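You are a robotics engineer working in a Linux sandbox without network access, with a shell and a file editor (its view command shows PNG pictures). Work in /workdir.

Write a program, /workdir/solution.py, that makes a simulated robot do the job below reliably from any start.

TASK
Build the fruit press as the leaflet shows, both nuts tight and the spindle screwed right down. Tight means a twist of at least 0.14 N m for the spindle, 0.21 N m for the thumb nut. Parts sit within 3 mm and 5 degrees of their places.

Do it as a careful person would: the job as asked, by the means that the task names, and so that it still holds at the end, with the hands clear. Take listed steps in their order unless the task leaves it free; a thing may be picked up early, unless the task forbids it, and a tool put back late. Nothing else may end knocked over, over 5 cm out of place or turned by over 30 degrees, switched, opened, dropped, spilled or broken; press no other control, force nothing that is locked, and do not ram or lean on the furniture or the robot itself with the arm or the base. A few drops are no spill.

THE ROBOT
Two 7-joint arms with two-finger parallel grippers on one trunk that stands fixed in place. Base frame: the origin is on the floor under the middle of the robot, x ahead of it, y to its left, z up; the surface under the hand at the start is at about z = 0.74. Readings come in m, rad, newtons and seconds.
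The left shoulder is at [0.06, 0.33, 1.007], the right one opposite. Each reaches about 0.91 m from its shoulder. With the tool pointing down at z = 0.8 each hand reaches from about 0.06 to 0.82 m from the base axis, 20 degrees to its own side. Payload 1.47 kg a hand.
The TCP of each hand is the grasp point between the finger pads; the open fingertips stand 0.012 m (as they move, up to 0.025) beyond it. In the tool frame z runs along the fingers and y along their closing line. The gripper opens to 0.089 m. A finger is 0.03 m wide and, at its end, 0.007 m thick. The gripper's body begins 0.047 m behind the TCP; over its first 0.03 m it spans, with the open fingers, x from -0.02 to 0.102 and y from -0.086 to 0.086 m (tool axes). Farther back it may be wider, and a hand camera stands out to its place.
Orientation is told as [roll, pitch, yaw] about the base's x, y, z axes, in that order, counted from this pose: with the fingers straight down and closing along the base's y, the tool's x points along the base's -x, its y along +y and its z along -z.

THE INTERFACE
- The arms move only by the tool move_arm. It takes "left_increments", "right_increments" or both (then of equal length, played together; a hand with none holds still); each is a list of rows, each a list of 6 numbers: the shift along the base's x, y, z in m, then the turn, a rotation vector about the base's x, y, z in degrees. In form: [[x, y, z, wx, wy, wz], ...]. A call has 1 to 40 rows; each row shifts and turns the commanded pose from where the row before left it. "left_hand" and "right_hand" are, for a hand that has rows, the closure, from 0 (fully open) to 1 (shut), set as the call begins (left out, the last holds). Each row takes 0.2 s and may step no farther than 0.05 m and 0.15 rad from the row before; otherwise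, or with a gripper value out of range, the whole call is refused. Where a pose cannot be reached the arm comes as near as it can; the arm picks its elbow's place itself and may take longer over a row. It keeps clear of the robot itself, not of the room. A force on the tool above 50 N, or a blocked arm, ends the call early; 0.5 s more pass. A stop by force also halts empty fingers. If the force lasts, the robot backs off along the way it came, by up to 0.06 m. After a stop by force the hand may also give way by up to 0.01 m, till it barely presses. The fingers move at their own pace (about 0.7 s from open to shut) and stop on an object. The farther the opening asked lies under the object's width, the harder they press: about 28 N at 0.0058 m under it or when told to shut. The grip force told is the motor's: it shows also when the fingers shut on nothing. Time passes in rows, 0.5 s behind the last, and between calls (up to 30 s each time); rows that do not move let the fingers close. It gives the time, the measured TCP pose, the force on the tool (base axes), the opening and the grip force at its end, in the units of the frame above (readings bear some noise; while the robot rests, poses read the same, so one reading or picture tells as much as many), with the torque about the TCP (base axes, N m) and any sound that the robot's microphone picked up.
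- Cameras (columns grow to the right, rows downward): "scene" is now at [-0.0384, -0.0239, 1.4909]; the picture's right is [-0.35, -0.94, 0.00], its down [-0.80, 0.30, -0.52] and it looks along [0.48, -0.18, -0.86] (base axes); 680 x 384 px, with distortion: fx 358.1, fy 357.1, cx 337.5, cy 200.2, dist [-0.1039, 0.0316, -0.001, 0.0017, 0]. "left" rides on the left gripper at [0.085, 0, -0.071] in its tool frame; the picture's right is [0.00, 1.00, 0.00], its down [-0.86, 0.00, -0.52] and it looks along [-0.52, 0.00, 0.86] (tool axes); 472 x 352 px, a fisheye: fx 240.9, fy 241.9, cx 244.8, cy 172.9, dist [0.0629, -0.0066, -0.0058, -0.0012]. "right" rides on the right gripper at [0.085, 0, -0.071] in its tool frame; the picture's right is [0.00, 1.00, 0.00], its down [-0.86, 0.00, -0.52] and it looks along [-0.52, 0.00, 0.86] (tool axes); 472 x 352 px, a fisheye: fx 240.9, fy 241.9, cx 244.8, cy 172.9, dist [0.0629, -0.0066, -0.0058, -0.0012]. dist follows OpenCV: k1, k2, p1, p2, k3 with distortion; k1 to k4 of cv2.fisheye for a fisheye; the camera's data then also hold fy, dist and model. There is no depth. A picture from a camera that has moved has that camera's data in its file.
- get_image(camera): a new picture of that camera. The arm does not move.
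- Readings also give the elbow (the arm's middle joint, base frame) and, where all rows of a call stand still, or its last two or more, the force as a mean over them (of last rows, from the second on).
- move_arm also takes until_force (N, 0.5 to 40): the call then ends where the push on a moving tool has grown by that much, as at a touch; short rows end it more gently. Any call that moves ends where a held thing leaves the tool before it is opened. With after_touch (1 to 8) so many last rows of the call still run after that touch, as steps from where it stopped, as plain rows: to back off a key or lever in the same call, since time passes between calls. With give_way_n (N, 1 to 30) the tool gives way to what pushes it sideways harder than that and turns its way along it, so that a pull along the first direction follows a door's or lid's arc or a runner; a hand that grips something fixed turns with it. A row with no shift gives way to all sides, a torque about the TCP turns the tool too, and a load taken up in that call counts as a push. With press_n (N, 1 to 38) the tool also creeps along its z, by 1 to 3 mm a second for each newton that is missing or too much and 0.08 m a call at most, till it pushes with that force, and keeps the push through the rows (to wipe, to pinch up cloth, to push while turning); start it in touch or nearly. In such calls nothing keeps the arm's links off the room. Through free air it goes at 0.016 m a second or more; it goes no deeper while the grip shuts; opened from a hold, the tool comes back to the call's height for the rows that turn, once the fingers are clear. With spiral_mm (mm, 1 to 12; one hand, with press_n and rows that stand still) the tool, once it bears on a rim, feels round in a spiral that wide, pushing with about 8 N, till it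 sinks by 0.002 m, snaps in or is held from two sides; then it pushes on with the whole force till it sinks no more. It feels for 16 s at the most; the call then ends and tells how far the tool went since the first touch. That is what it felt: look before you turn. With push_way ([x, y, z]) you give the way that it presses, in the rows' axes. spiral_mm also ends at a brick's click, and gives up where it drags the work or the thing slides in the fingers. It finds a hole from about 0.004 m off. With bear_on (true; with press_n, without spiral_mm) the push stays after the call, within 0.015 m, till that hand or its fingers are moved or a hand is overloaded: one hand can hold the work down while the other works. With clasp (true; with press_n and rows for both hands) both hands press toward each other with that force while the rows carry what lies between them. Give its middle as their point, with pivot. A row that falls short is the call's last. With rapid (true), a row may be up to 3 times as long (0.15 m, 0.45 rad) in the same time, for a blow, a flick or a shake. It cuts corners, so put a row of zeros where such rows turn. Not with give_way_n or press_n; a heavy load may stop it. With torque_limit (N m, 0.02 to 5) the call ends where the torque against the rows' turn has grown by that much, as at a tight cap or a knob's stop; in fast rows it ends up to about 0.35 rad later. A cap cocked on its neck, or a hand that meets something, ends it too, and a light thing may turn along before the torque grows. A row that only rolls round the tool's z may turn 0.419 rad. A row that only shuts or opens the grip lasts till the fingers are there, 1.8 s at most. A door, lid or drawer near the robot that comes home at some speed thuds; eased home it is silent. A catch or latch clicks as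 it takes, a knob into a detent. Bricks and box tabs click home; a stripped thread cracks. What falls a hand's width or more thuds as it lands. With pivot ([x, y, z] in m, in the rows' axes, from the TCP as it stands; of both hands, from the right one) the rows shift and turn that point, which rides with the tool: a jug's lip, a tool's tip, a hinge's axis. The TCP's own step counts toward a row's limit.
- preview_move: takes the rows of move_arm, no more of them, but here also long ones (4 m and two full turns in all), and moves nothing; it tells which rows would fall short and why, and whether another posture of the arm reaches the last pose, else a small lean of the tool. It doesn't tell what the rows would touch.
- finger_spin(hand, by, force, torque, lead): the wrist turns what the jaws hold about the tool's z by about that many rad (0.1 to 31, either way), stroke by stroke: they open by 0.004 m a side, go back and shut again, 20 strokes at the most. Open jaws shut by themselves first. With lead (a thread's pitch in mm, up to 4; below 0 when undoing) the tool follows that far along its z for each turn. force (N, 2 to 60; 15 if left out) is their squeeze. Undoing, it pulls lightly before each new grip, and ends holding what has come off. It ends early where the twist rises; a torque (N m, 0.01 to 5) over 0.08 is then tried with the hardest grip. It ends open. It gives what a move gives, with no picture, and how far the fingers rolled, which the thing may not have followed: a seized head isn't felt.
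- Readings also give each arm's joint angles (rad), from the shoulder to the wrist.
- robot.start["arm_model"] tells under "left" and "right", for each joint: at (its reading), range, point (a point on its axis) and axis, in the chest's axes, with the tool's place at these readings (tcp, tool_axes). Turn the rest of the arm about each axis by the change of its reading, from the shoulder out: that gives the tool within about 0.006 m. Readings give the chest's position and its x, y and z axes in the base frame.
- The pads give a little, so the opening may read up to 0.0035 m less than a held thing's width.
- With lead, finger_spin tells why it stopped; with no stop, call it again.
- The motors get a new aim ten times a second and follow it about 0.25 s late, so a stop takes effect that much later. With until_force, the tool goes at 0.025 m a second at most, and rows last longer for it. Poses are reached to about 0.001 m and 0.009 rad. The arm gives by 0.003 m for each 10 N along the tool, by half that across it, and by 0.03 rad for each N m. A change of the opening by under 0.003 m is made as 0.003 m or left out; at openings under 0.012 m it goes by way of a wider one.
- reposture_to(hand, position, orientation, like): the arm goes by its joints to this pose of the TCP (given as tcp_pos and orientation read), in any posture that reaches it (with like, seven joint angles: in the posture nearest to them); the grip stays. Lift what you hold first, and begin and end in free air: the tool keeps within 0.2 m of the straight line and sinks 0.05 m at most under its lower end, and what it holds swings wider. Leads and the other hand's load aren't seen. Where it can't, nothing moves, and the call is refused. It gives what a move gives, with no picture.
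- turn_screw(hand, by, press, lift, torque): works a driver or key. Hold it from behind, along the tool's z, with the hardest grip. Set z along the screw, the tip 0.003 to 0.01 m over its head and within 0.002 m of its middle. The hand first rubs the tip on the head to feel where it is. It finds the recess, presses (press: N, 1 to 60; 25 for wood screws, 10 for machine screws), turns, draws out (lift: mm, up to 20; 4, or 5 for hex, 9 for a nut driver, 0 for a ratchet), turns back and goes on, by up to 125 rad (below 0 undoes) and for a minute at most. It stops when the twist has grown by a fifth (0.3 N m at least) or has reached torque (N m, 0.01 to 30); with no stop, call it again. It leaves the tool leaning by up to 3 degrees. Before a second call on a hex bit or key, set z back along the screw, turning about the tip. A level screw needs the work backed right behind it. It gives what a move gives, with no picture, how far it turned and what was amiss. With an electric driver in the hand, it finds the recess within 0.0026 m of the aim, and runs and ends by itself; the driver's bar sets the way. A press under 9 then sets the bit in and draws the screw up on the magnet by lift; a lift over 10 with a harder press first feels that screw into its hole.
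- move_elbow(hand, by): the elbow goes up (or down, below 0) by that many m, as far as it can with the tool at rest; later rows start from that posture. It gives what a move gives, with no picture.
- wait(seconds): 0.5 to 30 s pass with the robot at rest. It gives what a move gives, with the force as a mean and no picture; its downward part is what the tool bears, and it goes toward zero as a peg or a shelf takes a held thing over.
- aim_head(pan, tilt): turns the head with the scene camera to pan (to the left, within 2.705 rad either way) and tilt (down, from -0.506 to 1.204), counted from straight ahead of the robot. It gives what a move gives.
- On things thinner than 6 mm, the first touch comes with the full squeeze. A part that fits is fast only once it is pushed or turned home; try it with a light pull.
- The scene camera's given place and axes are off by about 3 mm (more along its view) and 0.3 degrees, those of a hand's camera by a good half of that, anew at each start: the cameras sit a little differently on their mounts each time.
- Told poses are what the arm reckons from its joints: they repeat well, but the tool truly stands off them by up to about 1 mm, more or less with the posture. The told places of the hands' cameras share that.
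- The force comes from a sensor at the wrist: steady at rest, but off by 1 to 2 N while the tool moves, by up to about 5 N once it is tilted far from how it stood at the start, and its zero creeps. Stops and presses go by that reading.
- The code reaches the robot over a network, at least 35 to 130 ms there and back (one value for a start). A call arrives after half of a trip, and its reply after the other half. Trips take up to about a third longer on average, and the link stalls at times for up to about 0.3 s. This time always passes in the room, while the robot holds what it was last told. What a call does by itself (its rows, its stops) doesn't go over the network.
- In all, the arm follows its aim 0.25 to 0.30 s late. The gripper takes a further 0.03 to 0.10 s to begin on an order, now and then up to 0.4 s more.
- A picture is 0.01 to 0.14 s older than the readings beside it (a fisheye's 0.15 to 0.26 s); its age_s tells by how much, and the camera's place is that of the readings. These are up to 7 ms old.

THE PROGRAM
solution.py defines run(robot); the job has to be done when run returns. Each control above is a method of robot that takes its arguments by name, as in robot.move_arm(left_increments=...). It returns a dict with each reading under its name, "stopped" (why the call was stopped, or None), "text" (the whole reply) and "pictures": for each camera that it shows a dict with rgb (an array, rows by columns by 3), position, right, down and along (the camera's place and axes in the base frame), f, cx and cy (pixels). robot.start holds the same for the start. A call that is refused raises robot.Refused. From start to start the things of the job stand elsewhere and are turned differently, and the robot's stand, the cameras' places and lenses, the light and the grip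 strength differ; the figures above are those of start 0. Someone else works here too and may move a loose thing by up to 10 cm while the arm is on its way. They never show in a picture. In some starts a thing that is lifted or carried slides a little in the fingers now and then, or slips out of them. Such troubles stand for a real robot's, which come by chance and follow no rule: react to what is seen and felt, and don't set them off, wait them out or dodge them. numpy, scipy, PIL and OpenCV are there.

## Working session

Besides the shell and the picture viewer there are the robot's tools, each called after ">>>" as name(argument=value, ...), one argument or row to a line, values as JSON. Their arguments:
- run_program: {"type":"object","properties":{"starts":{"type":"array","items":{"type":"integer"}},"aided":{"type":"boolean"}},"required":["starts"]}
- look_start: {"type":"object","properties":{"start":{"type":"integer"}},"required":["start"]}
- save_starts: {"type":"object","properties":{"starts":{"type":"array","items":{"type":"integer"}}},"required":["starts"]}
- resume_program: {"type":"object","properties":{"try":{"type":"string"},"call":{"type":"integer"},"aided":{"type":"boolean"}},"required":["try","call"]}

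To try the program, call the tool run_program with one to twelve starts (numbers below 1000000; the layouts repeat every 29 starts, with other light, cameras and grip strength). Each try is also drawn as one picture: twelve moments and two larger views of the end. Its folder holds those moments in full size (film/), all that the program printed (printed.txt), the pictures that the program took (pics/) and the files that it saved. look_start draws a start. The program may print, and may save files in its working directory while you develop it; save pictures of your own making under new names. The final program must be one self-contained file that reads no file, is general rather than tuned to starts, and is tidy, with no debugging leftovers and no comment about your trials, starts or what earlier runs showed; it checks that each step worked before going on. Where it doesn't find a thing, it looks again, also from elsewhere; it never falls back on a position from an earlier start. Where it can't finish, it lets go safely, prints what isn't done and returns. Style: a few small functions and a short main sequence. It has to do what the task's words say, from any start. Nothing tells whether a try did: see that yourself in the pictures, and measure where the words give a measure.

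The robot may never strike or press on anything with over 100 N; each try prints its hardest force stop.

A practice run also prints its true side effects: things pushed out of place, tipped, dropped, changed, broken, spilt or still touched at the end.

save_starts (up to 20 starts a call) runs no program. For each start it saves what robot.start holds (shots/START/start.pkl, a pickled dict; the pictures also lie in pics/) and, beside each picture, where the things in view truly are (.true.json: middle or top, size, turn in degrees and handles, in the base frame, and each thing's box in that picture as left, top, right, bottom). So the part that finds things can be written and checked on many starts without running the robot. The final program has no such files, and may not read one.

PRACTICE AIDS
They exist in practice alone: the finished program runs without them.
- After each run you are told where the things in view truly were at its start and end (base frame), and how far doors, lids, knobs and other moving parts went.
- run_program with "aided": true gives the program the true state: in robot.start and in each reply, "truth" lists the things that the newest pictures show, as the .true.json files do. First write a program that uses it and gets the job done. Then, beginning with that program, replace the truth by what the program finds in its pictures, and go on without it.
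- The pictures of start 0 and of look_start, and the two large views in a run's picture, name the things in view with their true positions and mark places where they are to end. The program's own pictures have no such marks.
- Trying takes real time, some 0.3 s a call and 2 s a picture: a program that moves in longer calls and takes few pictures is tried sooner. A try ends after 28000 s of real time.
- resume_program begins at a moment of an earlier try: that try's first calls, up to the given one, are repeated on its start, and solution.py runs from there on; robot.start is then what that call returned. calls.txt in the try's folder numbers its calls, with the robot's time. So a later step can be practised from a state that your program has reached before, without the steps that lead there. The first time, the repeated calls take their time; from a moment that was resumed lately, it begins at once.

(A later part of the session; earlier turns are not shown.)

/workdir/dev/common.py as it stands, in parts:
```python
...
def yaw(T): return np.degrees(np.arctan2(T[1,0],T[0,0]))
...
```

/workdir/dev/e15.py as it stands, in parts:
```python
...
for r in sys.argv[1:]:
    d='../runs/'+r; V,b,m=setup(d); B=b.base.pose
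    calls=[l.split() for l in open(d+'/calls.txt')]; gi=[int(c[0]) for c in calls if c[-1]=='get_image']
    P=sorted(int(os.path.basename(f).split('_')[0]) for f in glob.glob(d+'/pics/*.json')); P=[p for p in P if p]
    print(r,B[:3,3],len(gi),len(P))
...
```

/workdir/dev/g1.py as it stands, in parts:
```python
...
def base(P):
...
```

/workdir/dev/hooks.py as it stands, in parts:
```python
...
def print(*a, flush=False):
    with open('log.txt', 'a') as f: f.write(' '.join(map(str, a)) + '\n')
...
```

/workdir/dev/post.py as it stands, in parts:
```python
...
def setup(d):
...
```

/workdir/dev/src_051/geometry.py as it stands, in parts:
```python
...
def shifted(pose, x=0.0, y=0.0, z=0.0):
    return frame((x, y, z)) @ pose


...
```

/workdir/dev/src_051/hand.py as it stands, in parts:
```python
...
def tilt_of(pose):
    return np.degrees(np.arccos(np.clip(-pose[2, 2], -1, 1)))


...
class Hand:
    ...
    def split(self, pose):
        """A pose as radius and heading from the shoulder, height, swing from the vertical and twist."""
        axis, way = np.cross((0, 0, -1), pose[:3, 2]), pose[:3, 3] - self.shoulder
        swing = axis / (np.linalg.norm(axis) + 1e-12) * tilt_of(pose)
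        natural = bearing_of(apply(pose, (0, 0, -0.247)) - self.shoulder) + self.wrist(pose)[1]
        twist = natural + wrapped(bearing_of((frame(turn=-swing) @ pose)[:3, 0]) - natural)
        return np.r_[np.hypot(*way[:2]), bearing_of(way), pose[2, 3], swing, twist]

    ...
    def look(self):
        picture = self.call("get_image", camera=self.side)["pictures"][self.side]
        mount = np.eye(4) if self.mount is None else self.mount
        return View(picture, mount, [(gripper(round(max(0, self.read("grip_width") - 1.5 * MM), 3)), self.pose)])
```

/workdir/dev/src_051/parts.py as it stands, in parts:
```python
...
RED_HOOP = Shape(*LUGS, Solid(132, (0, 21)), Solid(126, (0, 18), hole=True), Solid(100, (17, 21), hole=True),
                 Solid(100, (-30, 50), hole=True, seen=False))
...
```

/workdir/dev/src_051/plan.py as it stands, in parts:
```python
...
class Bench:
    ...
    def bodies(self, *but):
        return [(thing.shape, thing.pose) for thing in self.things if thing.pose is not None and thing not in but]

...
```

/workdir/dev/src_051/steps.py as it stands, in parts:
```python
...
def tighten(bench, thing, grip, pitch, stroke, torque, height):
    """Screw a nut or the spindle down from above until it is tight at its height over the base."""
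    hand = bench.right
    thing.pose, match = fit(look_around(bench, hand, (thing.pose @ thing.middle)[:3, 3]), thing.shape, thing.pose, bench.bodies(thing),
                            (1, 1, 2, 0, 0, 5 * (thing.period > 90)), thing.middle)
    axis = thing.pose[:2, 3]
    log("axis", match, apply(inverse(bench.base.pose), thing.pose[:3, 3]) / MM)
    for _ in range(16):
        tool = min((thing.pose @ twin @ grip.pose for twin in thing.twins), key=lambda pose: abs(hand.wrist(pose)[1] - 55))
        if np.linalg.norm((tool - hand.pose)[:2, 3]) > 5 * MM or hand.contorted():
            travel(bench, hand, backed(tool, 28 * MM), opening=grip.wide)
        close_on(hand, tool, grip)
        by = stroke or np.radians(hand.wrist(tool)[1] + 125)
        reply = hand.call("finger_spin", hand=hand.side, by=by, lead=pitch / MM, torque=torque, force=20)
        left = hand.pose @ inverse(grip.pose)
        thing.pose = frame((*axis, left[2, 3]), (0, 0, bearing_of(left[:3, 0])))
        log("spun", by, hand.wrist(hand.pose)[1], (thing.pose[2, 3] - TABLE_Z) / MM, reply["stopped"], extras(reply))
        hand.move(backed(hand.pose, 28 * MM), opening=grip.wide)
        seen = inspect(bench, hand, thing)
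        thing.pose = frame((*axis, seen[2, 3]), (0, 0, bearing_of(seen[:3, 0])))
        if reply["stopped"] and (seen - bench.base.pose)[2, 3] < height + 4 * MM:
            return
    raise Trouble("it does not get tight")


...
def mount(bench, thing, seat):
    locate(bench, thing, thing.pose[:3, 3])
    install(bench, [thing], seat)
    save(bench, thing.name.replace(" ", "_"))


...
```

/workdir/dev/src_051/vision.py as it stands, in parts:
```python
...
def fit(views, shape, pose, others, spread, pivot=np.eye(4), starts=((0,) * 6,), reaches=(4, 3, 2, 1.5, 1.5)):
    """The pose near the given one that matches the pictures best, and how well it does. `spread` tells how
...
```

>>> run_program(
  starts=[148,149,150,151,152,153,154,155,156,157,158,159],
)

```text
start 148: the program ran to its end; ended at 2123 s after 948 calls; force stops 0; side effects: none; picture: runs/051_start148/film.png
truly, at the start (base frame, m): stave middle [0.58, 0.184, 0.801], turned -105.0 degrees; stave middle [0.64, 0.132, 0.801], turned -105.0 degrees; stave middle [0.553, 0.085, 0.801], turned -105.0 degrees; stave middle [0.623, 0.066, 0.801], turned -105.0 degrees; stave middle [0.658, 0.198, 0.801], turned -105.0 degrees; stave middle [0.562, 0.118, 0.801], turned -105.0 degrees; stave middle [0.614, 0.034, 0.801], turned -105.0 degrees; stave middle [0.544, 0.052, 0.801], turned -105.0 degrees; stave middle [0.649, 0.165, 0.801], turned -105.0 degrees; stave middle [0.589, 0.217, 0.801], turned -105.0 degrees; stave middle [0.632, 0.099, 0.801], turned -105.0 degrees; stave middle [0.571, 0.151, 0.801], turned -105.0 degrees; black hoop middle [0.393, 0.117, 0.749], turned -75.0 degrees; red top hoop middle [0.609, -0.37, 0.75], turned 133.0 degrees; pressing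 plate middle [0.385, -0.529, 0.761], turned 82.0 degrees; pressing block middle [0.66, -0.639, 0.806], turned 135.0 degrees
truly, at the end (base frame, m): stave middle [0.542, -0.216, 0.829], turned -150.0 degrees; stave middle [0.468, -0.197, 0.829], turned 120.0 degrees; stave middle [0.561, -0.143, 0.829], turned 120.0 degrees; stave middle [0.488, -0.122, 0.829], turned 32.0 degrees; stave middle [0.543, -0.122, 0.829], turned 150.0 degrees; stave middle [0.515, -0.115, 0.829], turned 0.0 degrees; stave middle [0.515, -0.224, 0.829], turned 0.0 degrees; stave middle [0.468, -0.142, 0.829], turned 60.0 degrees; stave middle [0.46, -0.17, 0.829], turned 90.0 degrees; stave middle [0.488, -0.218, 0.829], turned 150.0 degrees; stave middle [0.562, -0.197, 0.829], turned -120.0 degrees; black hoop middle [0.516, -0.17, 0.799], turned 1.0 degrees; red top hoop middle [0.512, -0.168, 0.877], turned -177.0 degrees; pressing plate middle [0.516, -0.17, 0.795], turned 127.0 degrees; pressing block middle [0.515, -0.17, 0.854], turned -177.0 degrees; crossbar middle [0.516, -0.169, 0.932], turned -90.0 degrees
black hoop: the grip has failed
The red hoop may be a little off the middle.

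start 149: the program ran to its end; ended at 1958 s after 831 calls; force stops 0; side effects: none; picture: runs/051_start149/film.png
truly, at the start (base frame, m): stave middle [0.501, 0.054, 0.801], turned -96.0 degrees; stave middle [0.569, 0.013, 0.801], turned -96.0 degrees; stave middle [0.49, -0.047, 0.801], turned -96.0 degrees; stave middle [0.562, -0.055, 0.801], turned -96.0 degrees; stave middle [0.576, 0.08, 0.801], turned -96.0 degrees; stave middle [0.494, -0.013, 0.801], turned -96.0 degrees; stave middle [0.558, -0.089, 0.801], turned -96.0 degrees; stave middle [0.487, -0.081, 0.801], turned -96.0 degrees; stave middle [0.573, 0.047, 0.801], turned -96.0 degrees; stave middle [0.505, 0.088, 0.801], turned -96.0 degrees; stave middle [0.565, -0.021, 0.801], turned -96.0 degrees; stave middle [0.498, 0.021, 0.801], turned -96.0 degrees; black hoop middle [0.315, 0.037, 0.749], turned -66.0 degrees; red top hoop middle [0.486, -0.498, 0.75], turned -96.0 degrees; pressing plate middle [0.243, -0.799, 0.761], turned -30.0 degrees; pressing block middle [0.371, -0.646, 0.806], turned 156.0 degrees
truly, at the end (base frame, m): stave middle [0.463, -0.242, 0.829], turned 119.0 degrees; stave middle [0.443, -0.222, 0.829], turned 150.0 degrees; stave middle [0.368, -0.297, 0.829], turned 120.0 degrees; stave middle [0.443, -0.317, 0.829], turned -150.0 degrees; stave middle [0.415, -0.215, 0.829], turned 0.0 degrees; stave middle [0.36, -0.27, 0.829], turned 91.0 degrees; stave middle [0.388, -0.222, 0.829], turned -149.0 degrees; stave middle [0.388, -0.317, 0.829], turned 150.0 degrees; stave middle [0.47, -0.27, 0.829], turned -90.0 degrees; stave middle [0.415, -0.324, 0.829], turned 0.0 degrees; stave middle [0.463, -0.297, 0.829], turned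 60.0 degrees; stave middle [0.367, -0.242, 0.829], turned 61.0 degrees; black hoop middle [0.416, -0.269, 0.799], turned 0.0 degrees; red top hoop middle [0.415, -0.27, 0.877], turned 0.0 degrees; pressing block middle [0.415, -0.269, 0.854], turned -144.0 degrees; crossbar middle [0.415, -0.27, 0.932], turned -90.0 degrees
black hoop: the grip has failed

start 150: the program ran to its end; ended at 2305 s after 969 calls; force stops 0; side effects: none; picture: runs/051_start150/film.png
truly, at the start (base frame, m): stave middle [0.554, 0.164, 0.801], turned -105.0 degrees; stave middle [0.615, 0.113, 0.801], turned -105.0 degrees; stave middle [0.527, 0.066, 0.801], turned -105.0 degrees; stave middle [0.597, 0.047, 0.801], turned -105.0 degrees; stave middle [0.632, 0.178, 0.801], turned -105.0 degrees; stave middle [0.536, 0.099, 0.801], turned -105.0 degrees; stave middle [0.588, 0.014, 0.801], turned -105.0 degrees; stave middle [0.518, 0.033, 0.801], turned -105.0 degrees; stave middle [0.623, 0.146, 0.801], turned -105.0 degrees; stave middle [0.563, 0.197, 0.801], turned -105.0 degrees; stave middle [0.606, 0.08, 0.801], turned -105.0 degrees; stave middle [0.545, 0.132, 0.801], turned -105.0 degrees; black hoop middle [0.392, 0.107, 0.749], turned -91.0 degrees; red top hoop middle [0.507, -0.334, 0.75], turned -170.0 degrees; pressing plate middle [0.394, -0.68, 0.761], turned 129.0 degrees; pressing block middle [0.482, -0.503, 0.806], turned -90.0 degrees
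truly, at the end (base frame, m): stave middle [0.438, -0.072, 0.829], turned 30.0 degrees; stave middle [0.513, -0.148, 0.829], turned 60.0 degrees; stave middle [0.417, -0.147, 0.829], turned 120.0 degrees; stave middle [0.52, -0.12, 0.829], turned -90.0 degrees; stave middle [0.465, -0.065, 0.829], turned -180.0 degrees; stave middle [0.438, -0.167, 0.829], turned 150.0 degrees; stave middle [0.465, -0.175, 0.829], turned 180.0 degrees; stave middle [0.41, -0.12, 0.829], turned -90.0 degrees; stave middle [0.512, -0.092, 0.829], turned -59.0 degrees; stave middle [0.493, -0.072, 0.829], turned 149.0 degrees; stave middle [0.493, -0.168, 0.829], turned 31.0 degrees; stave middle [0.417, -0.092, 0.829], turned 60.0 degrees; black hoop middle [0.465, -0.119, 0.799], turned -180.0 degrees; red top hoop middle [0.465, -0.121, 0.877], turned -179.0 degrees; pressing plate middle [0.465, -0.12, 0.795], turned -156.0 degrees; pressing block middle [0.464, -0.12, 0.854], turned -45.0 degrees
stave: it has slipped out of the fingers
stave: it has slipped out of the fingers
stave: the right arm fell short
black hoop: it has slipped out of the fingers
crossbar: the grip has failed
spindle: it has slipped out of the fingers

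start 151: the program ran to its end; ended at 2201 s after 948 calls; force stops 0; side effects: none; picture: runs/051_start151/film.png
truly, at the start (base frame, m): stave middle [0.499, 0.04, 0.801], turned -89.0 degrees; stave middle [0.571, 0.007, 0.801], turned -89.0 degrees; stave middle [0.501, -0.062, 0.801], turned -89.0 degrees; stave middle [0.573, -0.061, 0.801], turned -89.0 degrees; stave middle [0.57, 0.075, 0.801], turned -89.0 degrees; stave middle [0.5, -0.028, 0.801], turned -89.0 degrees; stave middle [0.573, -0.095, 0.801], turned -89.0 degrees; stave middle [0.501, -0.096, 0.801], turned -89.0 degrees; stave middle [0.571, 0.041, 0.801], turned -89.0 degrees; stave middle [0.498, 0.074, 0.801], turned -89.0 degrees; stave middle [0.572, -0.027, 0.801], turned -89.0 degrees; stave middle [0.5, 0.006, 0.801], turned -89.0 degrees; black hoop middle [0.378, 0.028, 0.749], turned -93.0 degrees; red top hoop middle [0.498, -0.502, 0.75], turned -86.0 degrees; pressing plate middle [0.454, -0.764, 0.761], turned -168.0 degrees; pressing block middle [0.313, -0.615, 0.806], turned 40.0 degrees
truly, at the end (base frame, m): stave middle [0.443, -0.318, 0.829], turned -150.0 degrees; stave middle [0.415, -0.325, 0.829], turned -179.0 degrees; stave middle [0.368, -0.297, 0.829], turned 120.0 degrees; stave middle [0.462, -0.243, 0.829], turned 120.0 degrees; stave middle [0.388, -0.318, 0.829], turned -30.0 degrees; stave middle [0.36, -0.27, 0.829], turned 90.0 degrees; stave middle [0.415, -0.215, 0.829], turned 0.0 degrees; stave middle [0.367, -0.242, 0.829], turned -120.0 degrees; stave middle [0.47, -0.27, 0.829], turned -91.0 degrees; stave middle [0.463, -0.297, 0.829], turned 60.0 degrees; stave middle [0.443, -0.222, 0.829], turned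 150.0 degrees; stave middle [0.388, -0.222, 0.829], turned 30.0 degrees; black hoop middle [0.415, -0.27, 0.799], turned 180.0 degrees; red top hoop middle [0.415, -0.27, 0.877], turned 0.0 degrees; pressing plate middle [0.415, -0.27, 0.795], turned -108.0 degrees; pressing block middle [0.416, -0.27, 0.854], turned 100.0 degrees
stave: it has slipped out of the fingers
stave: there is no way to grip it
red hoop: it is not where it was
crossbar: it has slipped out of the fingers

start 152: the program ran to its end; ended at 1739 s after 765 calls; force stops 0; side effects: none; picture: runs/051_start152/film.png
truly, at the start (base frame, m): stave middle [0.437, 0.208, 0.801], turned -97.0 degrees; stave middle [0.504, 0.165, 0.801], turned -97.0 degrees; stave middle [0.424, 0.107, 0.801], turned -97.0 degrees; stave middle [0.495, 0.098, 0.801], turned -97.0 degrees; stave middle [0.513, 0.233, 0.801], turned -97.0 degrees; stave middle [0.428, 0.141, 0.801], turned -97.0 degrees; stave middle [0.491, 0.064, 0.801], turned -97.0 degrees; stave middle [0.42, 0.073, 0.801], turned -97.0 degrees; stave middle [0.508, 0.199, 0.801], turned -97.0 degrees; stave middle [0.441, 0.242, 0.801], turned -97.0 degrees; stave middle [0.5, 0.132, 0.801], turned -97.0 degrees; stave middle [0.433, 0.174, 0.801], turned -97.0 degrees; black hoop middle [0.285, 0.143, 0.749], turned 95.0 degrees; red top hoop middle [0.571, -0.358, 0.75], turned -12.0 degrees; pressing plate middle [0.503, -0.588, 0.761], turned -102.0 degrees; pressing block middle [0.213, -0.575, 0.806], turned 177.0 degrees
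truly, at the end (base frame, m): stave middle [0.47, -0.119, 0.829], turned -90.0 degrees; stave middle [0.442, -0.072, 0.829], turned 150.0 degrees; stave middle [0.388, -0.168, 0.829], turned 150.0 degrees; stave middle [0.388, -0.073, 0.829], turned -150.0 degrees; stave middle [0.415, -0.174, 0.829], turned -180.0 degrees; stave middle [0.368, -0.147, 0.829], turned 121.0 degrees; stave middle [0.463, -0.147, 0.829], turned -120.0 degrees; stave middle [0.367, -0.093, 0.829], turned -120.0 degrees; stave middle [0.463, -0.093, 0.829], turned -60.0 degrees; stave middle [0.415, -0.065, 0.829], turned 1.0 degrees; stave middle [0.443, -0.168, 0.829], turned -149.0 degrees; stave middle [0.36, -0.12, 0.829], turned 90.0 degrees; black hoop middle [0.416, -0.12, 0.799], turned -179.0 degrees; red top hoop middle [0.416, -0.12, 0.877], turned 0.0 degrees; pressing plate middle [0.414, -0.119, 0.795], turned -42.0 degrees; pressing block middle [0.414, -0.12, 0.854], turned -93.0 degrees

start 153: the program ran to its end; ended at 1872 s after 862 calls; force stops 0; side effects: none; picture: runs/051_start153/film.png
truly, at the start (base frame, m): stave middle [0.608, 0.104, 0.801], turned -104.0 degrees; stave middle [0.67, 0.054, 0.801], turned -104.0 degrees; stave middle [0.583, 0.005, 0.801], turned -104.0 degrees; stave middle [0.653, -0.012, 0.801], turned -104.0 degrees; stave middle [0.687, 0.119, 0.801], turned -104.0 degrees; stave middle [0.592, 0.038, 0.801], turned -104.0 degrees; stave middle [0.645, -0.045, 0.801], turned -104.0 degrees; stave middle [0.575, -0.028, 0.801], turned -104.0 degrees; stave middle [0.678, 0.086, 0.801], turned -104.0 degrees; stave middle [0.617, 0.137, 0.801], turned -104.0 degrees; stave middle [0.661, 0.021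, 0.801], turned -104.0 degrees; stave middle [0.6, 0.071, 0.801], turned -104.0 degrees; black hoop middle [0.412, 0.172, 0.749], turned 90.0 degrees; red top hoop middle [0.656, -0.306, 0.75], turned 98.0 degrees; pressing plate middle [0.549, -0.689, 0.761], turned -158.0 degrees; pressing block middle [0.375, -0.659, 0.806], turned -1.0 degrees
truly, at the end (base frame, m): stave middle [0.488, -0.122, 0.829], turned -148.0 degrees; stave middle [0.488, -0.217, 0.829], turned 149.0 degrees; stave middle [0.563, -0.142, 0.829], turned 120.0 degrees; stave middle [0.57, -0.17, 0.829], turned -90.0 degrees; stave middle [0.468, -0.142, 0.829], turned 59.0 degrees; stave middle [0.563, -0.197, 0.829], turned -119.0 degrees; stave middle [0.515, -0.115, 0.829], turned 0.0 degrees; stave middle [0.515, -0.225, 0.829], turned 0.0 degrees; stave middle [0.46, -0.17, 0.829], turned 90.0 degrees; stave middle [0.468, -0.197, 0.829], turned -60.0 degrees; stave middle [0.543, -0.217, 0.829], turned -149.0 degrees; stave middle [0.543, -0.123, 0.829], turned 150.0 degrees; black hoop middle [0.516, -0.17, 0.799], turned -180.0 degrees; red top hoop middle [0.515, -0.17, 0.877], turned -179.0 degrees; pressing plate middle [0.514, -0.17, 0.795], turned -111.0 degrees; pressing block middle [0.513, -0.169, 0.854], turned 61.0 degrees
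thumb nut: it is not where it was

start 154: the program ran to its end; ended at 1983 s after 878 calls; force stops 0; side effects: none; picture: runs/051_start154/film.png
truly, at the start (base frame, m): stave middle [0.475, 0.198, 0.801], turned -107.0 degrees; stave middle [0.533, 0.144, 0.801], turned -107.0 degrees; stave middle [0.444, 0.1, 0.801], turned -107.0 degrees; stave middle [0.513, 0.079, 0.801], turned -107.0 degrees; stave middle [0.554, 0.209, 0.801], turned -107.0 degrees; stave middle [0.454, 0.133, 0.801], turned -107.0 degrees; stave middle [0.503, 0.047, 0.801], turned -107.0 degrees; stave middle [0.434, 0.068, 0.801], turned -107.0 degrees; stave middle [0.543, 0.176, 0.801], turned -107.0 degrees; stave middle [0.485, 0.23, 0.801], turned -107.0 degrees; stave middle [0.523, 0.111, 0.801], turned -107.0 degrees; stave middle [0.465, 0.165, 0.801], turned -107.0 degrees; black hoop middle [0.302, 0.175, 0.749], turned -90.0 degrees; red top hoop middle [0.501, -0.348, 0.75], turned 163.0 degrees; pressing plate middle [0.304, -0.587, 0.761], turned -92.0 degrees; pressing block middle [0.543, -0.483, 0.806], turned -90.0 degrees
truly, at the end (base frame, m): stave middle [0.47, -0.12, 0.829], turned -90.0 degrees; stave middle [0.443, -0.072, 0.829], turned 150.0 degrees; stave middle [0.388, -0.168, 0.829], turned 149.0 degrees; stave middle [0.388, -0.072, 0.829], turned -149.0 degrees; stave middle [0.415, -0.175, 0.829], turned 180.0 degrees; stave middle [0.367, -0.148, 0.829], turned 121.0 degrees; stave middle [0.463, -0.148, 0.829], turned -120.0 degrees; stave middle [0.368, -0.093, 0.829], turned -120.0 degrees; stave middle [0.463, -0.093, 0.829], turned -60.0 degrees; stave middle [0.415, -0.065, 0.829], turned 0.0 degrees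; stave middle [0.442, -0.168, 0.829], turned -150.0 degrees; stave middle [0.36, -0.12, 0.829], turned 90.0 degrees; black hoop middle [0.415, -0.119, 0.799], turned 180.0 degrees; red top hoop middle [0.415, -0.12, 0.876], turned -179.0 degrees; pressing plate middle [0.415, -0.12, 0.795], turned -16.0 degrees; pressing block middle [0.416, -0.12, 0.854], turned -46.0 degrees
red hoop: it has slipped out of the fingers
thumb nut: the grip has failed
spindle: the grip has failed
spindle: the grip has failed

start 155: the program ran to its end; ended at 2013 s after 880 calls; force stops 0; side effects: none; picture: runs/051_start155/film.png
truly, at the start (base frame, m): stave middle [0.496, 0.151, 0.801], turned -85.0 degrees; stave middle [0.571, 0.123, 0.801], turned -85.0 degrees; stave middle [0.505, 0.049, 0.801], turned -85.0 degrees; stave middle [0.576, 0.055, 0.801], turned -85.0 degrees; stave middle [0.565, 0.191, 0.801], turned -85.0 degrees; stave middle [0.502, 0.083, 0.801], turned -85.0 degrees; stave middle [0.579, 0.021, 0.801], turned -85.0 degrees; stave middle [0.507, 0.015, 0.801], turned -85.0 degrees; stave middle [0.568, 0.157, 0.801], turned -85.0 degrees; stave middle [0.494, 0.185, 0.801], turned -85.0 degrees; stave middle [0.574, 0.089, 0.801], turned -85.0 degrees; stave middle [0.499, 0.117, 0.801], turned -85.0 degrees; black hoop middle [0.352, 0.142, 0.749], turned 103.0 degrees; red top hoop middle [0.553, -0.439, 0.75], turned -7.0 degrees; pressing plate middle [0.648, -0.608, 0.761], turned 130.0 degrees; pressing block middle [0.47, -0.64, 0.806], turned -54.0 degrees
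truly, at the end (base frame, m): stave middle [0.52, -0.17, 0.829], turned -91.0 degrees; stave middle [0.512, -0.198, 0.829], turned -119.0 degrees; stave middle [0.417, -0.198, 0.829], turned 121.0 degrees; stave middle [0.513, -0.143, 0.829], turned 120.0 degrees; stave middle [0.492, -0.123, 0.829], turned -30.0 degrees; stave middle [0.41, -0.17, 0.829], turned 91.0 degrees; stave middle [0.465, -0.225, 0.829], turned 0.0 degrees; stave middle [0.437, -0.218, 0.829], turned 148.0 degrees; stave middle [0.493, -0.218, 0.829], turned -150.0 degrees; stave middle [0.465, -0.115, 0.829], turned 0.0 degrees; stave middle [0.437, -0.123, 0.829], turned -150.0 degrees; stave middle [0.418, -0.142, 0.829], turned 60.0 degrees; black hoop middle [0.466, -0.169, 0.799], turned 0.0 degrees; red top hoop middle [0.466, -0.169, 0.877], turned 0.0 degrees; pressing plate middle [0.464, -0.169, 0.795], turned -179.0 degrees; pressing block middle [0.463, -0.169, 0.854], turned -9.0 degrees
plate: it has slipped out of the fingers
stave: it has slipped out of the fingers
black hoop: it has slipped out of the fingers
spindle: it has slipped out of the fingers

start 156: the program ran to its end; ended at 1760 s after 814 calls; force stops 0; side effects: none; picture: runs/051_start156/film.png
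truly, at the start (base frame, m): stave middle [0.5, 0.122, 0.801], turned -95.0 degrees; stave middle [0.568, 0.081, 0.801], turned -95.0 degrees; stave middle [0.49, 0.02, 0.801], turned -95.0 degrees; stave middle [0.562, 0.013, 0.801], turned -95.0 degrees; stave middle [0.574, 0.149, 0.801], turned -95.0 degrees; stave middle [0.493, 0.054, 0.801], turned -95.0 degrees; stave middle [0.559, -0.02, 0.801], turned -95.0 degrees; stave middle [0.487, -0.014, 0.801], turned -95.0 degrees; stave middle [0.571, 0.115, 0.801], turned -95.0 degrees; stave middle [0.503, 0.155, 0.801], turned -95.0 degrees; stave middle [0.565, 0.047, 0.801], turned -95.0 degrees; stave middle [0.497, 0.088, 0.801], turned -95.0 degrees; black hoop middle [0.366, 0.139, 0.749], turned -87.0 degrees; red top hoop middle [0.541, -0.457, 0.75], turned 0.0 degrees; pressing plate middle [0.485, -0.626, 0.761], turned 139.0 degrees; pressing block middle [0.607, -0.612, 0.806], turned -52.0 degrees
truly, at the end (base frame, m): stave middle [0.513, -0.142, 0.829], turned 120.0 degrees; stave middle [0.493, -0.122, 0.829], turned 150.0 degrees; stave middle [0.418, -0.197, 0.829], turned 122.0 degrees; stave middle [0.438, -0.122, 0.829], turned -149.0 degrees; stave middle [0.465, -0.115, 0.829], turned -1.0 degrees; stave middle [0.411, -0.17, 0.829], turned 91.0 degrees; stave middle [0.512, -0.197, 0.829], turned -120.0 degrees; stave middle [0.438, -0.217, 0.829], turned -31.0 degrees; stave middle [0.52, -0.17, 0.829], turned -90.0 degrees; stave middle [0.465, -0.225, 0.829], turned -1.0 degrees; stave middle [0.492, -0.217, 0.829], turned -149.0 degrees; stave middle [0.417, -0.142, 0.829], turned 60.0 degrees; black hoop middle [0.466, -0.169, 0.799], turned 179.0 degrees; red top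 hoop middle [0.466, -0.17, 0.877], turned 0.0 degrees; pressing plate middle [0.465, -0.169, 0.795], turned -178.0 degrees; pressing block middle [0.465, -0.17, 0.854], turned -7.0 degrees
crossbar: it has slipped out of the fingers

start 157: the program ran to its end; ended at 1918 s after 855 calls; force stops 0; side effects: none; picture: runs/051_start157/film.png
truly, at the start (base frame, m): stave middle [0.464, 0.032, 0.801], turned -67.0 degrees; stave middle [0.543, 0.029, 0.801], turned -67.0 degrees; stave middle [0.504, -0.061, 0.801], turned -67.0 degrees; stave middle [0.57, -0.033, 0.801], turned -67.0 degrees; stave middle [0.516, 0.092, 0.801], turned -67.0 degrees; stave middle [0.49, -0.03, 0.801], turned -67.0 degrees; stave middle [0.583, -0.064, 0.801], turned -67.0 degrees; stave middle [0.517, -0.093, 0.801], turned -67.0 degrees; stave middle [0.53, 0.061, 0.801], turned -67.0 degrees; stave middle [0.45, 0.064, 0.801], turned -67.0 degrees; stave middle [0.557, -0.002, 0.801], turned -67.0 degrees; stave middle [0.477, 0.001, 0.801], turned -67.0 degrees; black hoop middle [0.315, 0.172, 0.749], turned 85.0 degrees; red top hoop middle [0.525, -0.442, 0.75], turned -153.0 degrees; pressing plate middle [0.482, -0.633, 0.761], turned 121.0 degrees; pressing block middle [0.593, -0.618, 0.806], turned -30.0 degrees
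truly, at the end (base frame, m): stave middle [0.442, -0.217, 0.829], turned -149.0 degrees; stave middle [0.387, -0.218, 0.829], turned -30.0 degrees; stave middle [0.36, -0.17, 0.829], turned -90.0 degrees; stave middle [0.463, -0.142, 0.829], turned 120.0 degrees; stave middle [0.415, -0.115, 0.829], turned 0.0 degrees; stave middle [0.367, -0.197, 0.829], turned 120.0 degrees; stave middle [0.415, -0.225, 0.829], turned 0.0 degrees; stave middle [0.367, -0.143, 0.829], turned -120.0 degrees; stave middle [0.47, -0.17, 0.829], turned -91.0 degrees; stave middle [0.463, -0.198, 0.829], turned 60.0 degrees; stave middle [0.443, -0.122, 0.829], turned 150.0 degrees; stave middle [0.387, -0.123, 0.829], turned 31.0 degrees; black hoop middle [0.415, -0.17, 0.799], turned 0.0 degrees; red top hoop middle [0.416, -0.17, 0.877], turned 180.0 degrees; pressing plate middle [0.416, -0.17, 0.795], turned -179.0 degrees; pressing block middle [0.416, -0.17, 0.854], turned 31.0 degrees
stave: it has slipped out of the fingers
black hoop: the grip has failed

start 158: the program ran to its end; ended at 2626 s after 988 calls; force stops 0; side effects: none; picture: runs/051_start158/film.png
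truly, at the start (base frame, m): stave middle [0.545, 0.172, 0.801], turned -109.0 degrees; stave middle [0.602, 0.116, 0.801], turned -109.0 degrees; stave middle [0.512, 0.076, 0.801], turned -109.0 degrees; stave middle [0.58, 0.052, 0.801], turned -109.0 degrees; stave middle [0.624, 0.181, 0.801], turned -109.0 degrees; stave middle [0.523, 0.108, 0.801], turned -109.0 degrees; stave middle [0.569, 0.02, 0.801], turned -109.0 degrees; stave middle [0.501, 0.043, 0.801], turned -109.0 degrees; stave middle [0.613, 0.148, 0.801], turned -109.0 degrees; stave middle [0.556, 0.204, 0.801], turned -109.0 degrees; stave middle [0.591, 0.084, 0.801], turned -109.0 degrees; stave middle [0.534, 0.14, 0.801], turned -109.0 degrees; black hoop middle [0.363, 0.114, 0.749], turned -72.0 degrees; red top hoop middle [0.556, -0.295, 0.75], turned 82.0 degrees; pressing plate middle [0.436, -0.526, 0.761], turned -90.0 degrees; pressing block middle [0.532, -0.526, 0.806], turned -119.0 degrees
truly, at the end (base frame, m): stave middle [0.513, -0.093, 0.829], turned 120.0 degrees; stave middle [0.493, -0.168, 0.829], turned -150.0 degrees; stave middle [0.41, -0.12, 0.829], turned 90.0 degrees; stave middle [0.52, -0.12, 0.829], turned -90.0 degrees; stave middle [0.438, -0.072, 0.829], turned -150.0 degrees; stave middle [0.418, -0.093, 0.829], turned 60.0 degrees; stave middle [0.465, -0.175, 0.829], turned 0.0 degrees; stave middle [0.418, -0.148, 0.829], turned 120.0 degrees; stave middle [0.437, -0.168, 0.829], turned -31.0 degrees; stave middle [0.465, -0.065, 0.829], turned 0.0 degrees; stave middle [0.513, -0.147, 0.829], turned -120.0 degrees; stave middle [0.493, -0.072, 0.829], turned 150.0 degrees; black hoop middle [0.466, -0.12, 0.799], turned 179.0 degrees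; red top hoop middle [0.465, -0.119, 0.876], turned -180.0 degrees; pressing plate middle [0.465, -0.12, 0.795], turned -16.0 degrees; pressing block middle [0.465, -0.12, 0.854], turned -59.0 degrees
plate: it is not where it was
stave: it has slipped out of the fingers
stave: the grip has failed
stave: it is lost
thumb nut: it has slipped out of the fingers

start 159: the program ran to its end; ended at 2143 s after 986 calls; force stops 0; side effects: none; picture: runs/051_start159/film.png
truly, at the start (base frame, m): stave middle [0.668, 0.18, 0.801], turned -83.0 degrees; stave middle [0.744, 0.155, 0.801], turned -83.0 degrees; stave middle [0.681, 0.078, 0.801], turned -83.0 degrees; stave middle [0.752, 0.087, 0.801], turned -83.0 degrees; stave middle [0.735, 0.222, 0.801], turned -83.0 degrees; stave middle [0.677, 0.112, 0.801], turned -83.0 degrees; stave middle [0.757, 0.054, 0.801], turned -83.0 degrees; stave middle [0.685, 0.045, 0.801], turned -83.0 degrees; stave middle [0.739, 0.189, 0.801], turned -83.0 degrees; stave middle [0.664, 0.213, 0.801], turned -83.0 degrees; stave middle [0.748, 0.121, 0.801], turned -83.0 degrees; stave middle [0.672, 0.146, 0.801], turned -83.0 degrees; black hoop middle [0.52, 0.033, 0.749], turned -90.0 degrees; red top hoop middle [0.677, -0.39, 0.75], turned -141.0 degrees; pressing plate middle [0.86, -0.531, 0.761], turned -15.0 degrees; pressing block middle [0.709, -0.694, 0.806], turned 127.0 degrees
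truly, at the end (base frame, m): stave middle [0.662, -0.142, 0.829], turned -60.0 degrees; stave middle [0.568, -0.142, 0.829], turned -120.0 degrees; stave middle [0.567, -0.198, 0.829], turned -60.0 degrees; stave middle [0.615, -0.115, 0.829], turned -1.0 degrees; stave middle [0.56, -0.17, 0.829], turned -90.0 degrees; stave middle [0.588, -0.218, 0.829], turned 151.0 degrees; stave middle [0.615, -0.225, 0.829], turned -180.0 degrees; stave middle [0.67, -0.17, 0.829], turned -90.0 degrees; stave middle [0.662, -0.197, 0.829], turned -120.0 degrees; stave middle [0.643, -0.217, 0.829], turned 30.0 degrees; stave middle [0.587, -0.123, 0.829], turned 30.0 degrees; black hoop middle [0.614, -0.17, 0.799], turned -180.0 degrees; red top hoop middle [0.616, -0.171, 0.877], turned -180.0 degrees; pressing plate middle [0.616, -0.169, 0.795], turned 15.0 degrees; pressing block middle [0.617, -0.169, 0.854], turned 172.0 degrees; crossbar middle [0.616, -0.169, 0.932], turned -90.0 degrees
plate: it is not where it was
```

```bash
cd /workdir/dev; cmp ../solution.py final_051.py && echo same; timeout 500 python e9.py 051
```

```text
same
148 spindle [-1.  -0.4 -0.5] 0.67 bar [0.6 0.4 0.1] 0.51 nut [ 0.6 -0.2 -0.1] 0.68 nut [ 0.2 -0.3  0.4] 0.65 spins 13
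149 spindle [-0.4  0.2 -0.3] 0.74 bar [ 0.  -0.6  0.1] 0.60 nut [ 0.2 -0.   0.2] 0.75 nut [ 0.8 -0.2  0.9] 0.54 spins 17
150 spindle [ 0.1  0.8 -0.9] 0.79 bar [ 0.7  0.3 -0.9] 0.60 nut [0.5 0.3 0.2] 0.74 nut [ 0.  -0.7  0.3] 0.61 spins 13
151 spindle [-1.5  1.6 -0.9] 0.64 bar [-0.3  0.1  0.5] 0.46 nut [0.5 1.  0.7] 0.71 nut [-0.1  0.6 -1.2] 0.44 spins 13
152 spindle [-1.  -1.  -1.1] 0.62 bar [-0.5  0.6 -0.8] 0.51 nut [-0.1  0.6  0.2] 0.71 nut [-0.1 -0.2  0.1] 0.71 spins 13
153 spindle [-0.7  0.9 -0.2] 0.73 bar [ 0.2 -0.4 -0.1] 0.54 nut [0.  0.2 0.3] 0.71 nut [-0.4 -0.1  0.1] 0.64 spins 12
154 spindle [-0.4  0.1 -0.5] 0.69 bar [ 0.6 -0.9 -0.2] 0.59 nut [0.  0.7 0.3] 0.75 nut [-0.1  0.7 -0.7] 0.63 spins 12
155 spindle [-0.6 -0.5 -0.9] 0.71 bar [0.7 0.6 0.6] 0.54 nut [1.  0.5 0.1] 0.65 nut [ 0.6 -0.7  0.7] 0.69 spins 13
156 spindle [-1.1 -1.2 -1. ] 0.66 bar [ 0.5  0.5 -0.7] 0.48 nut [ 0.7 -0.9 -1.1] 0.64 nut [-0.4  0.  -0.3] 0.63 spins 13
157 spindle [-0.6 -0.2  0.3] 0.53 bar [ 0.1 -0.9  0.2] 0.59 nut [ 0.4 -0.3  0.3] 0.72 nut [-0.3  0.1  0.1] 0.76 spins 12
158 spindle [ 0.6  1.4 -0.6] 0.71 bar [ 0.6  0.3 -0.9] 0.51 nut [ 0.3 -0.1 -0.2] 0.67 nut [-0.4 -0.  -0. ] 0.65 spins 12
159 spindle [-0.5 -0.4 -1.6] 0.70 bar [ 0.4  0.7 -1.1] 0.52 nut [-0.2 -0.1 -0.3] 0.64 nut [ 0.6 -0.5  0.5] 0.63 spins 13
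```

View /workdir/dev/a.png

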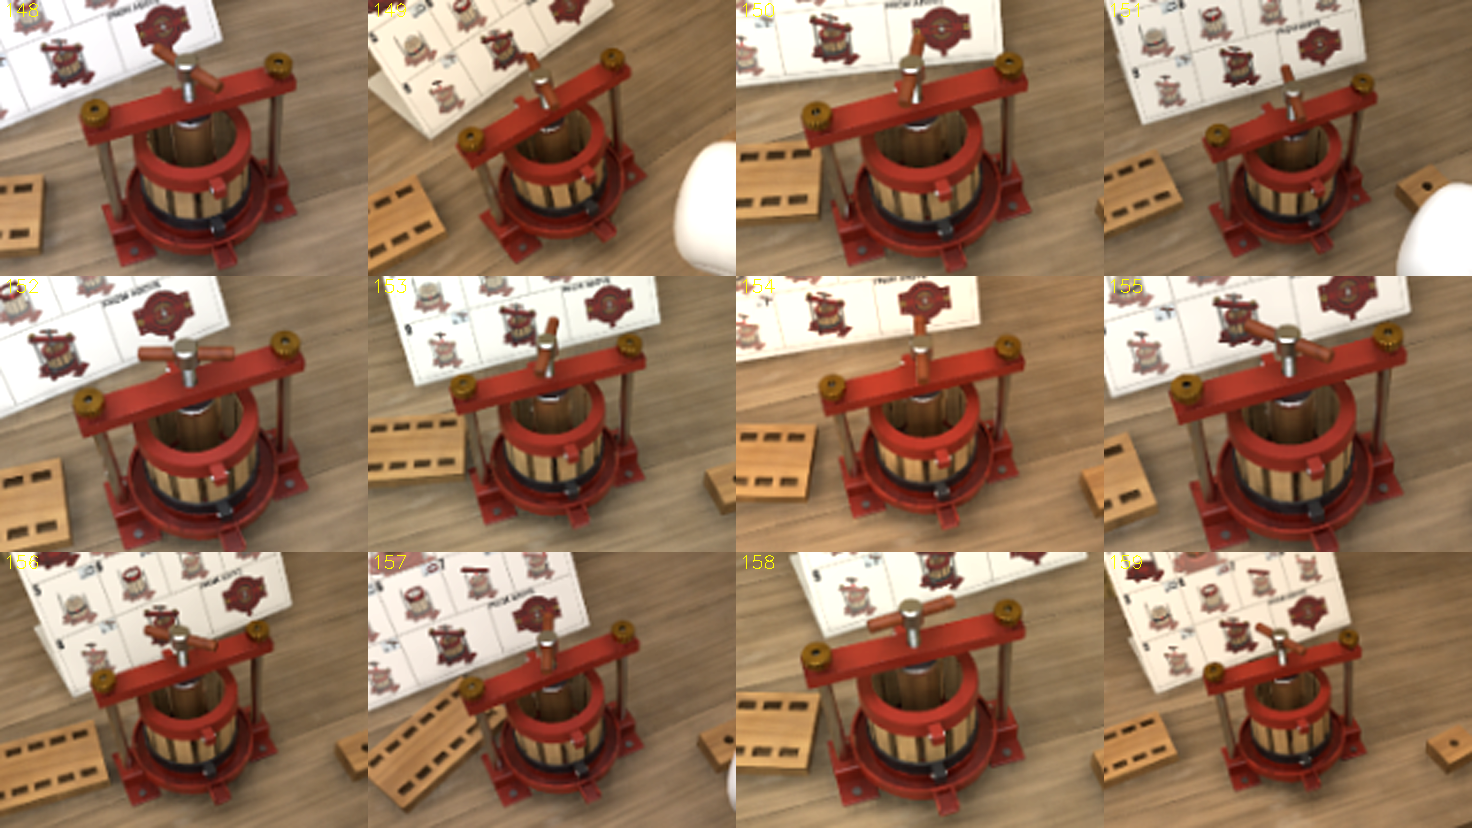

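```bash
cd /workdir/dev; cat > e16.py <<'EOF'
from post import *
for r in sys.argv[1:]:
    d='../runs/'+r; V,b,m=setup(d); B=b.base.pose
    calls=[l.split() for l in open(d+'/calls.txt')]; gi=[int(c[0]) for c in calls if c[-1]=='get_image']
    P=sorted(int(os.path.basename(f).split('_')[0]) for f in glob.glob(d+'/pics/*.json')); P=[p for p in P if p]
    b.red_hoop.pose=shifted(B,z=0.126); b.black_hoop.pose=shifted(B,z=0.05); b.plate.pose=shifted(B,z=0.034)
    first=min(int(c[0]) for c in calls if c[-1]=='finger_spin')
    W=[v for v in V if gi[P.index(v.n)]<first][-int(os.environ.get('N',48)):]
    print(r,B[:3,3],V[0].mount[:3,3]*1000)
    for i,v in enumerate(W):
        o=(v.tool-B)[:3,3]*1000; s=''
        if np.hypot(*o[:2])<160 and o[2]<330:
            p,mm=fit([v],RED_HOOP,b.red_hoop.pose,b.bodies(b.red_hoop),(2,2,0.5,0,0,2),starts=[(0,0,0,0,0,y) for y in (0,-3,3)])
            s='hoop %s yaw %.1f m%.2f'%(((p-b.red_hoop.pose)[:3,3]*1000).round(1),yaw(p)-yaw(B),mm)
        print(v.n,gi[P.index(v.n)],o.round(1),'tilt %.0f yaw %.0f'%(tilt_of(v.tool),yaw(v.tool)),s)
EOF
python e16.py 051_start148
```

```text
051_start148 [ 0.5147 -0.1681  0.7391] [-1.1529 -0.8562  2.    ]
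631 581 [-10.4  20.3 263.7] tilt 0 yaw -60 hoop [ 0.2  0.2 -1. ] yaw 0.1 m0.24
634 583 [  3.3 -19.6 263.3] tilt 0 yaw 99 hoop [-0.3  0.6 -0.5] yaw 0.1 m0.27
641 590 [-71.4 -23.3 266.8] tilt 25 yaw 20 hoop [-0.2  0.4 -0.7] yaw 2.1 m0.40
643 592 [-11.1  20.1 264.5] tilt 0 yaw -61 hoop [ 0.4  0.3 -0.9] yaw 1.3 m0.27
645 594 [  3.6 -19.2 262.8] tilt 0 yaw 99 hoop [-0.   0.7 -0.6] yaw 0.5 m0.29
647 596 [  35.1 -195.   266.8] tilt 18 yaw -4 
650 599 [  76.6 -252.5   87.4] tilt 0 yaw -18 
660 608 [ 27.8 -47.3 262.7] tilt 0 yaw 30 hoop [ 1.   0.6 -0.3] yaw 0.2 m0.25
662 610 [ -3.  -31.8 262.9] tilt 0 yaw 30 hoop [ 0.1  0.6 -0. ] yaw 0.6 m0.26
664 612 [  6.5 -75.5 262.2] tilt 0 yaw 30 hoop [ 0.4  0.1 -0.7] yaw 0.9 m0.26
666 614 [ 28.5 -46.5 262.9] tilt 0 yaw 30 hoop [ 1.   0.  -0.4] yaw -1.1 m0.25
668 616 [ -3.3 -31.2 262.6] tilt 0 yaw 30 hoop [-0.2  0.3 -0.1] yaw 0.7 m0.28
670 618 [  7.  -75.  263.1] tilt 1 yaw 30 hoop [ 0.4  0.4 -0.4] yaw 1.4 m0.26
672 620 [ 28.2 -47.2 262.3] tilt 0 yaw 30 hoop [ 0.7  0.4 -0.5] yaw 0.1 m0.27
674 622 [ -3.2 -31.8 261.6] tilt 0 yaw 30 hoop [0.6 0.3 0.1] yaw 0.4 m0.27
676 624 [  7.4 -75.4 263. ] tilt 1 yaw 30 hoop [ 0.5  0.1 -0.5] yaw 0.8 m0.24
680 628 [ 28.9 -48.1 186.9] tilt 1 yaw 30 hoop [ 0.5  0.8 -0.3] yaw 0.1 m0.25
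690 638 [ 26.4 -47.9 197. ] tilt 1 yaw 30 hoop [-1.   0.4 -0.1] yaw 0.5 m0.45
692 640 [-71.4 -23.7 267.2] tilt 25 yaw 20 hoop [-2.4 -0.5 -0.8] yaw 3.3 m0.74
694 642 [ -9.8  18.5 263.9] tilt 0 yaw -60 hoop [-2.3  0.1 -0.8] yaw 3.5 m0.78
698 646 [  2.6 -18.3 263.4] tilt 0 yaw 100 hoop [-1.8 -1.3 -0.8] yaw 3.4 m0.83
702 649 [ 27.6 -47.5 213.1] tilt 0 yaw 30 hoop [-0.9 -0.2  0.4] yaw 4.3 m0.51
716 663 [-74.2 -24.7 267.1] tilt 25 yaw 20 hoop [-2.6  2.1 -0.7] yaw 2.6 m0.72
718 665 [-12.4  18.9 264.8] tilt 0 yaw -60 hoop [-3.   2.3 -0.6] yaw 3.4 m0.78
722 669 [  0.2 -18.3 264.1] tilt 0 yaw 100 hoop [-2.5  1.4 -1.1] yaw 3.4 m0.79
727 673 [-74.5 -23.6 267.4] tilt 25 yaw 20 hoop [-2.9  1.9 -0.6] yaw 2.4 m0.70
729 675 [-13.2  18.6 263. ] tilt 0 yaw -60 hoop [-2.9  2.4 -0.8] yaw 3.4 m0.78
733 679 [ -0.3 -18.3 262.6] tilt 0 yaw 100 hoop [-2.4  1.  -0.8] yaw 3.3 m0.78
737 683 [-74.2 -23.6 267.1] tilt 25 yaw 20 hoop [-2.8  2.2 -0.8] yaw 2.9 m0.72
739 685 [-13.3  17.7 263.5] tilt 0 yaw -60 hoop [-2.9  2.1 -0.6] yaw 3.4 m0.79
743 689 [ -0.3 -18.2 262.8] tilt 0 yaw 100 hoop [-2.6  1.1 -0.6] yaw 3.3 m0.81
748 693 [-151.7    1.9  266.8] tilt 18 yaw 28 hoop [-2.4  1.8 -0.4] yaw 2.7 m0.68
751 696 [-95.3 118.2  77.5] tilt 30 yaw 87 hoop [-2.6  0.3  0.4] yaw 0.3 m0.64
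760 705 [ -0.   63.6 410. ] tilt 30 yaw 90 
762 707 [-34.8  71.8 410.1] tilt 30 yaw 90 
764 709 [-13.5  32.  410. ] tilt 30 yaw 90 
768 713 [  0.4  65.2 253. ] tilt 30 yaw 90 hoop [-2.9  0.9 -1. ] yaw 2.8 m0.49
780 724 [ -1.4  73.9 250.6] tilt 32 yaw 92 hoop [-2.9  1.4 -0.5] yaw 3.4 m0.57
782 726 [ -43.9 -407.2  266.6] tilt 18 yaw -31 
785 729 [   6.1 -437.    83.6] tilt 0 yaw -30 
792 736 [ -0.6 -98.3 256.5] tilt 0 yaw 15 hoop [-2.1  0.9  0.2] yaw 2.0 m0.42
794 738 [-30.  -79.6 256.7] tilt 0 yaw 15 hoop [-1.9  0.2  0.5] yaw 2.0 m0.44
796 740 [ -23.9 -124.3  256.1] tilt 0 yaw 15 hoop [-2.1  0.6  0.2] yaw 2.1 m0.51
799 743 [  -1.1 -100.5  249.7] tilt 1 yaw 15 hoop [-3.3  2.6 -0.9] yaw 2.7 m0.50
806 750 [  0.1 -99.9 273.8] tilt 1 yaw 15 hoop [-2.1  0.5  0.1] yaw 1.8 m0.40
808 752 [ -67.1 -107.7  278.2] tilt 25 yaw 8 hoop [-2.6  2.5 -1. ] yaw 3.3 m0.69
810 754 [-13.2 -58.  274.8] tilt 0 yaw -72 hoop [-2.6  2.8 -0.8] yaw 3.3 m0.65
812 756 [  -1.9 -140.5  274.5] tilt 0 yaw 88 hoop [-2.7  2.3 -0.1] yaw 0.0 m0.51
```

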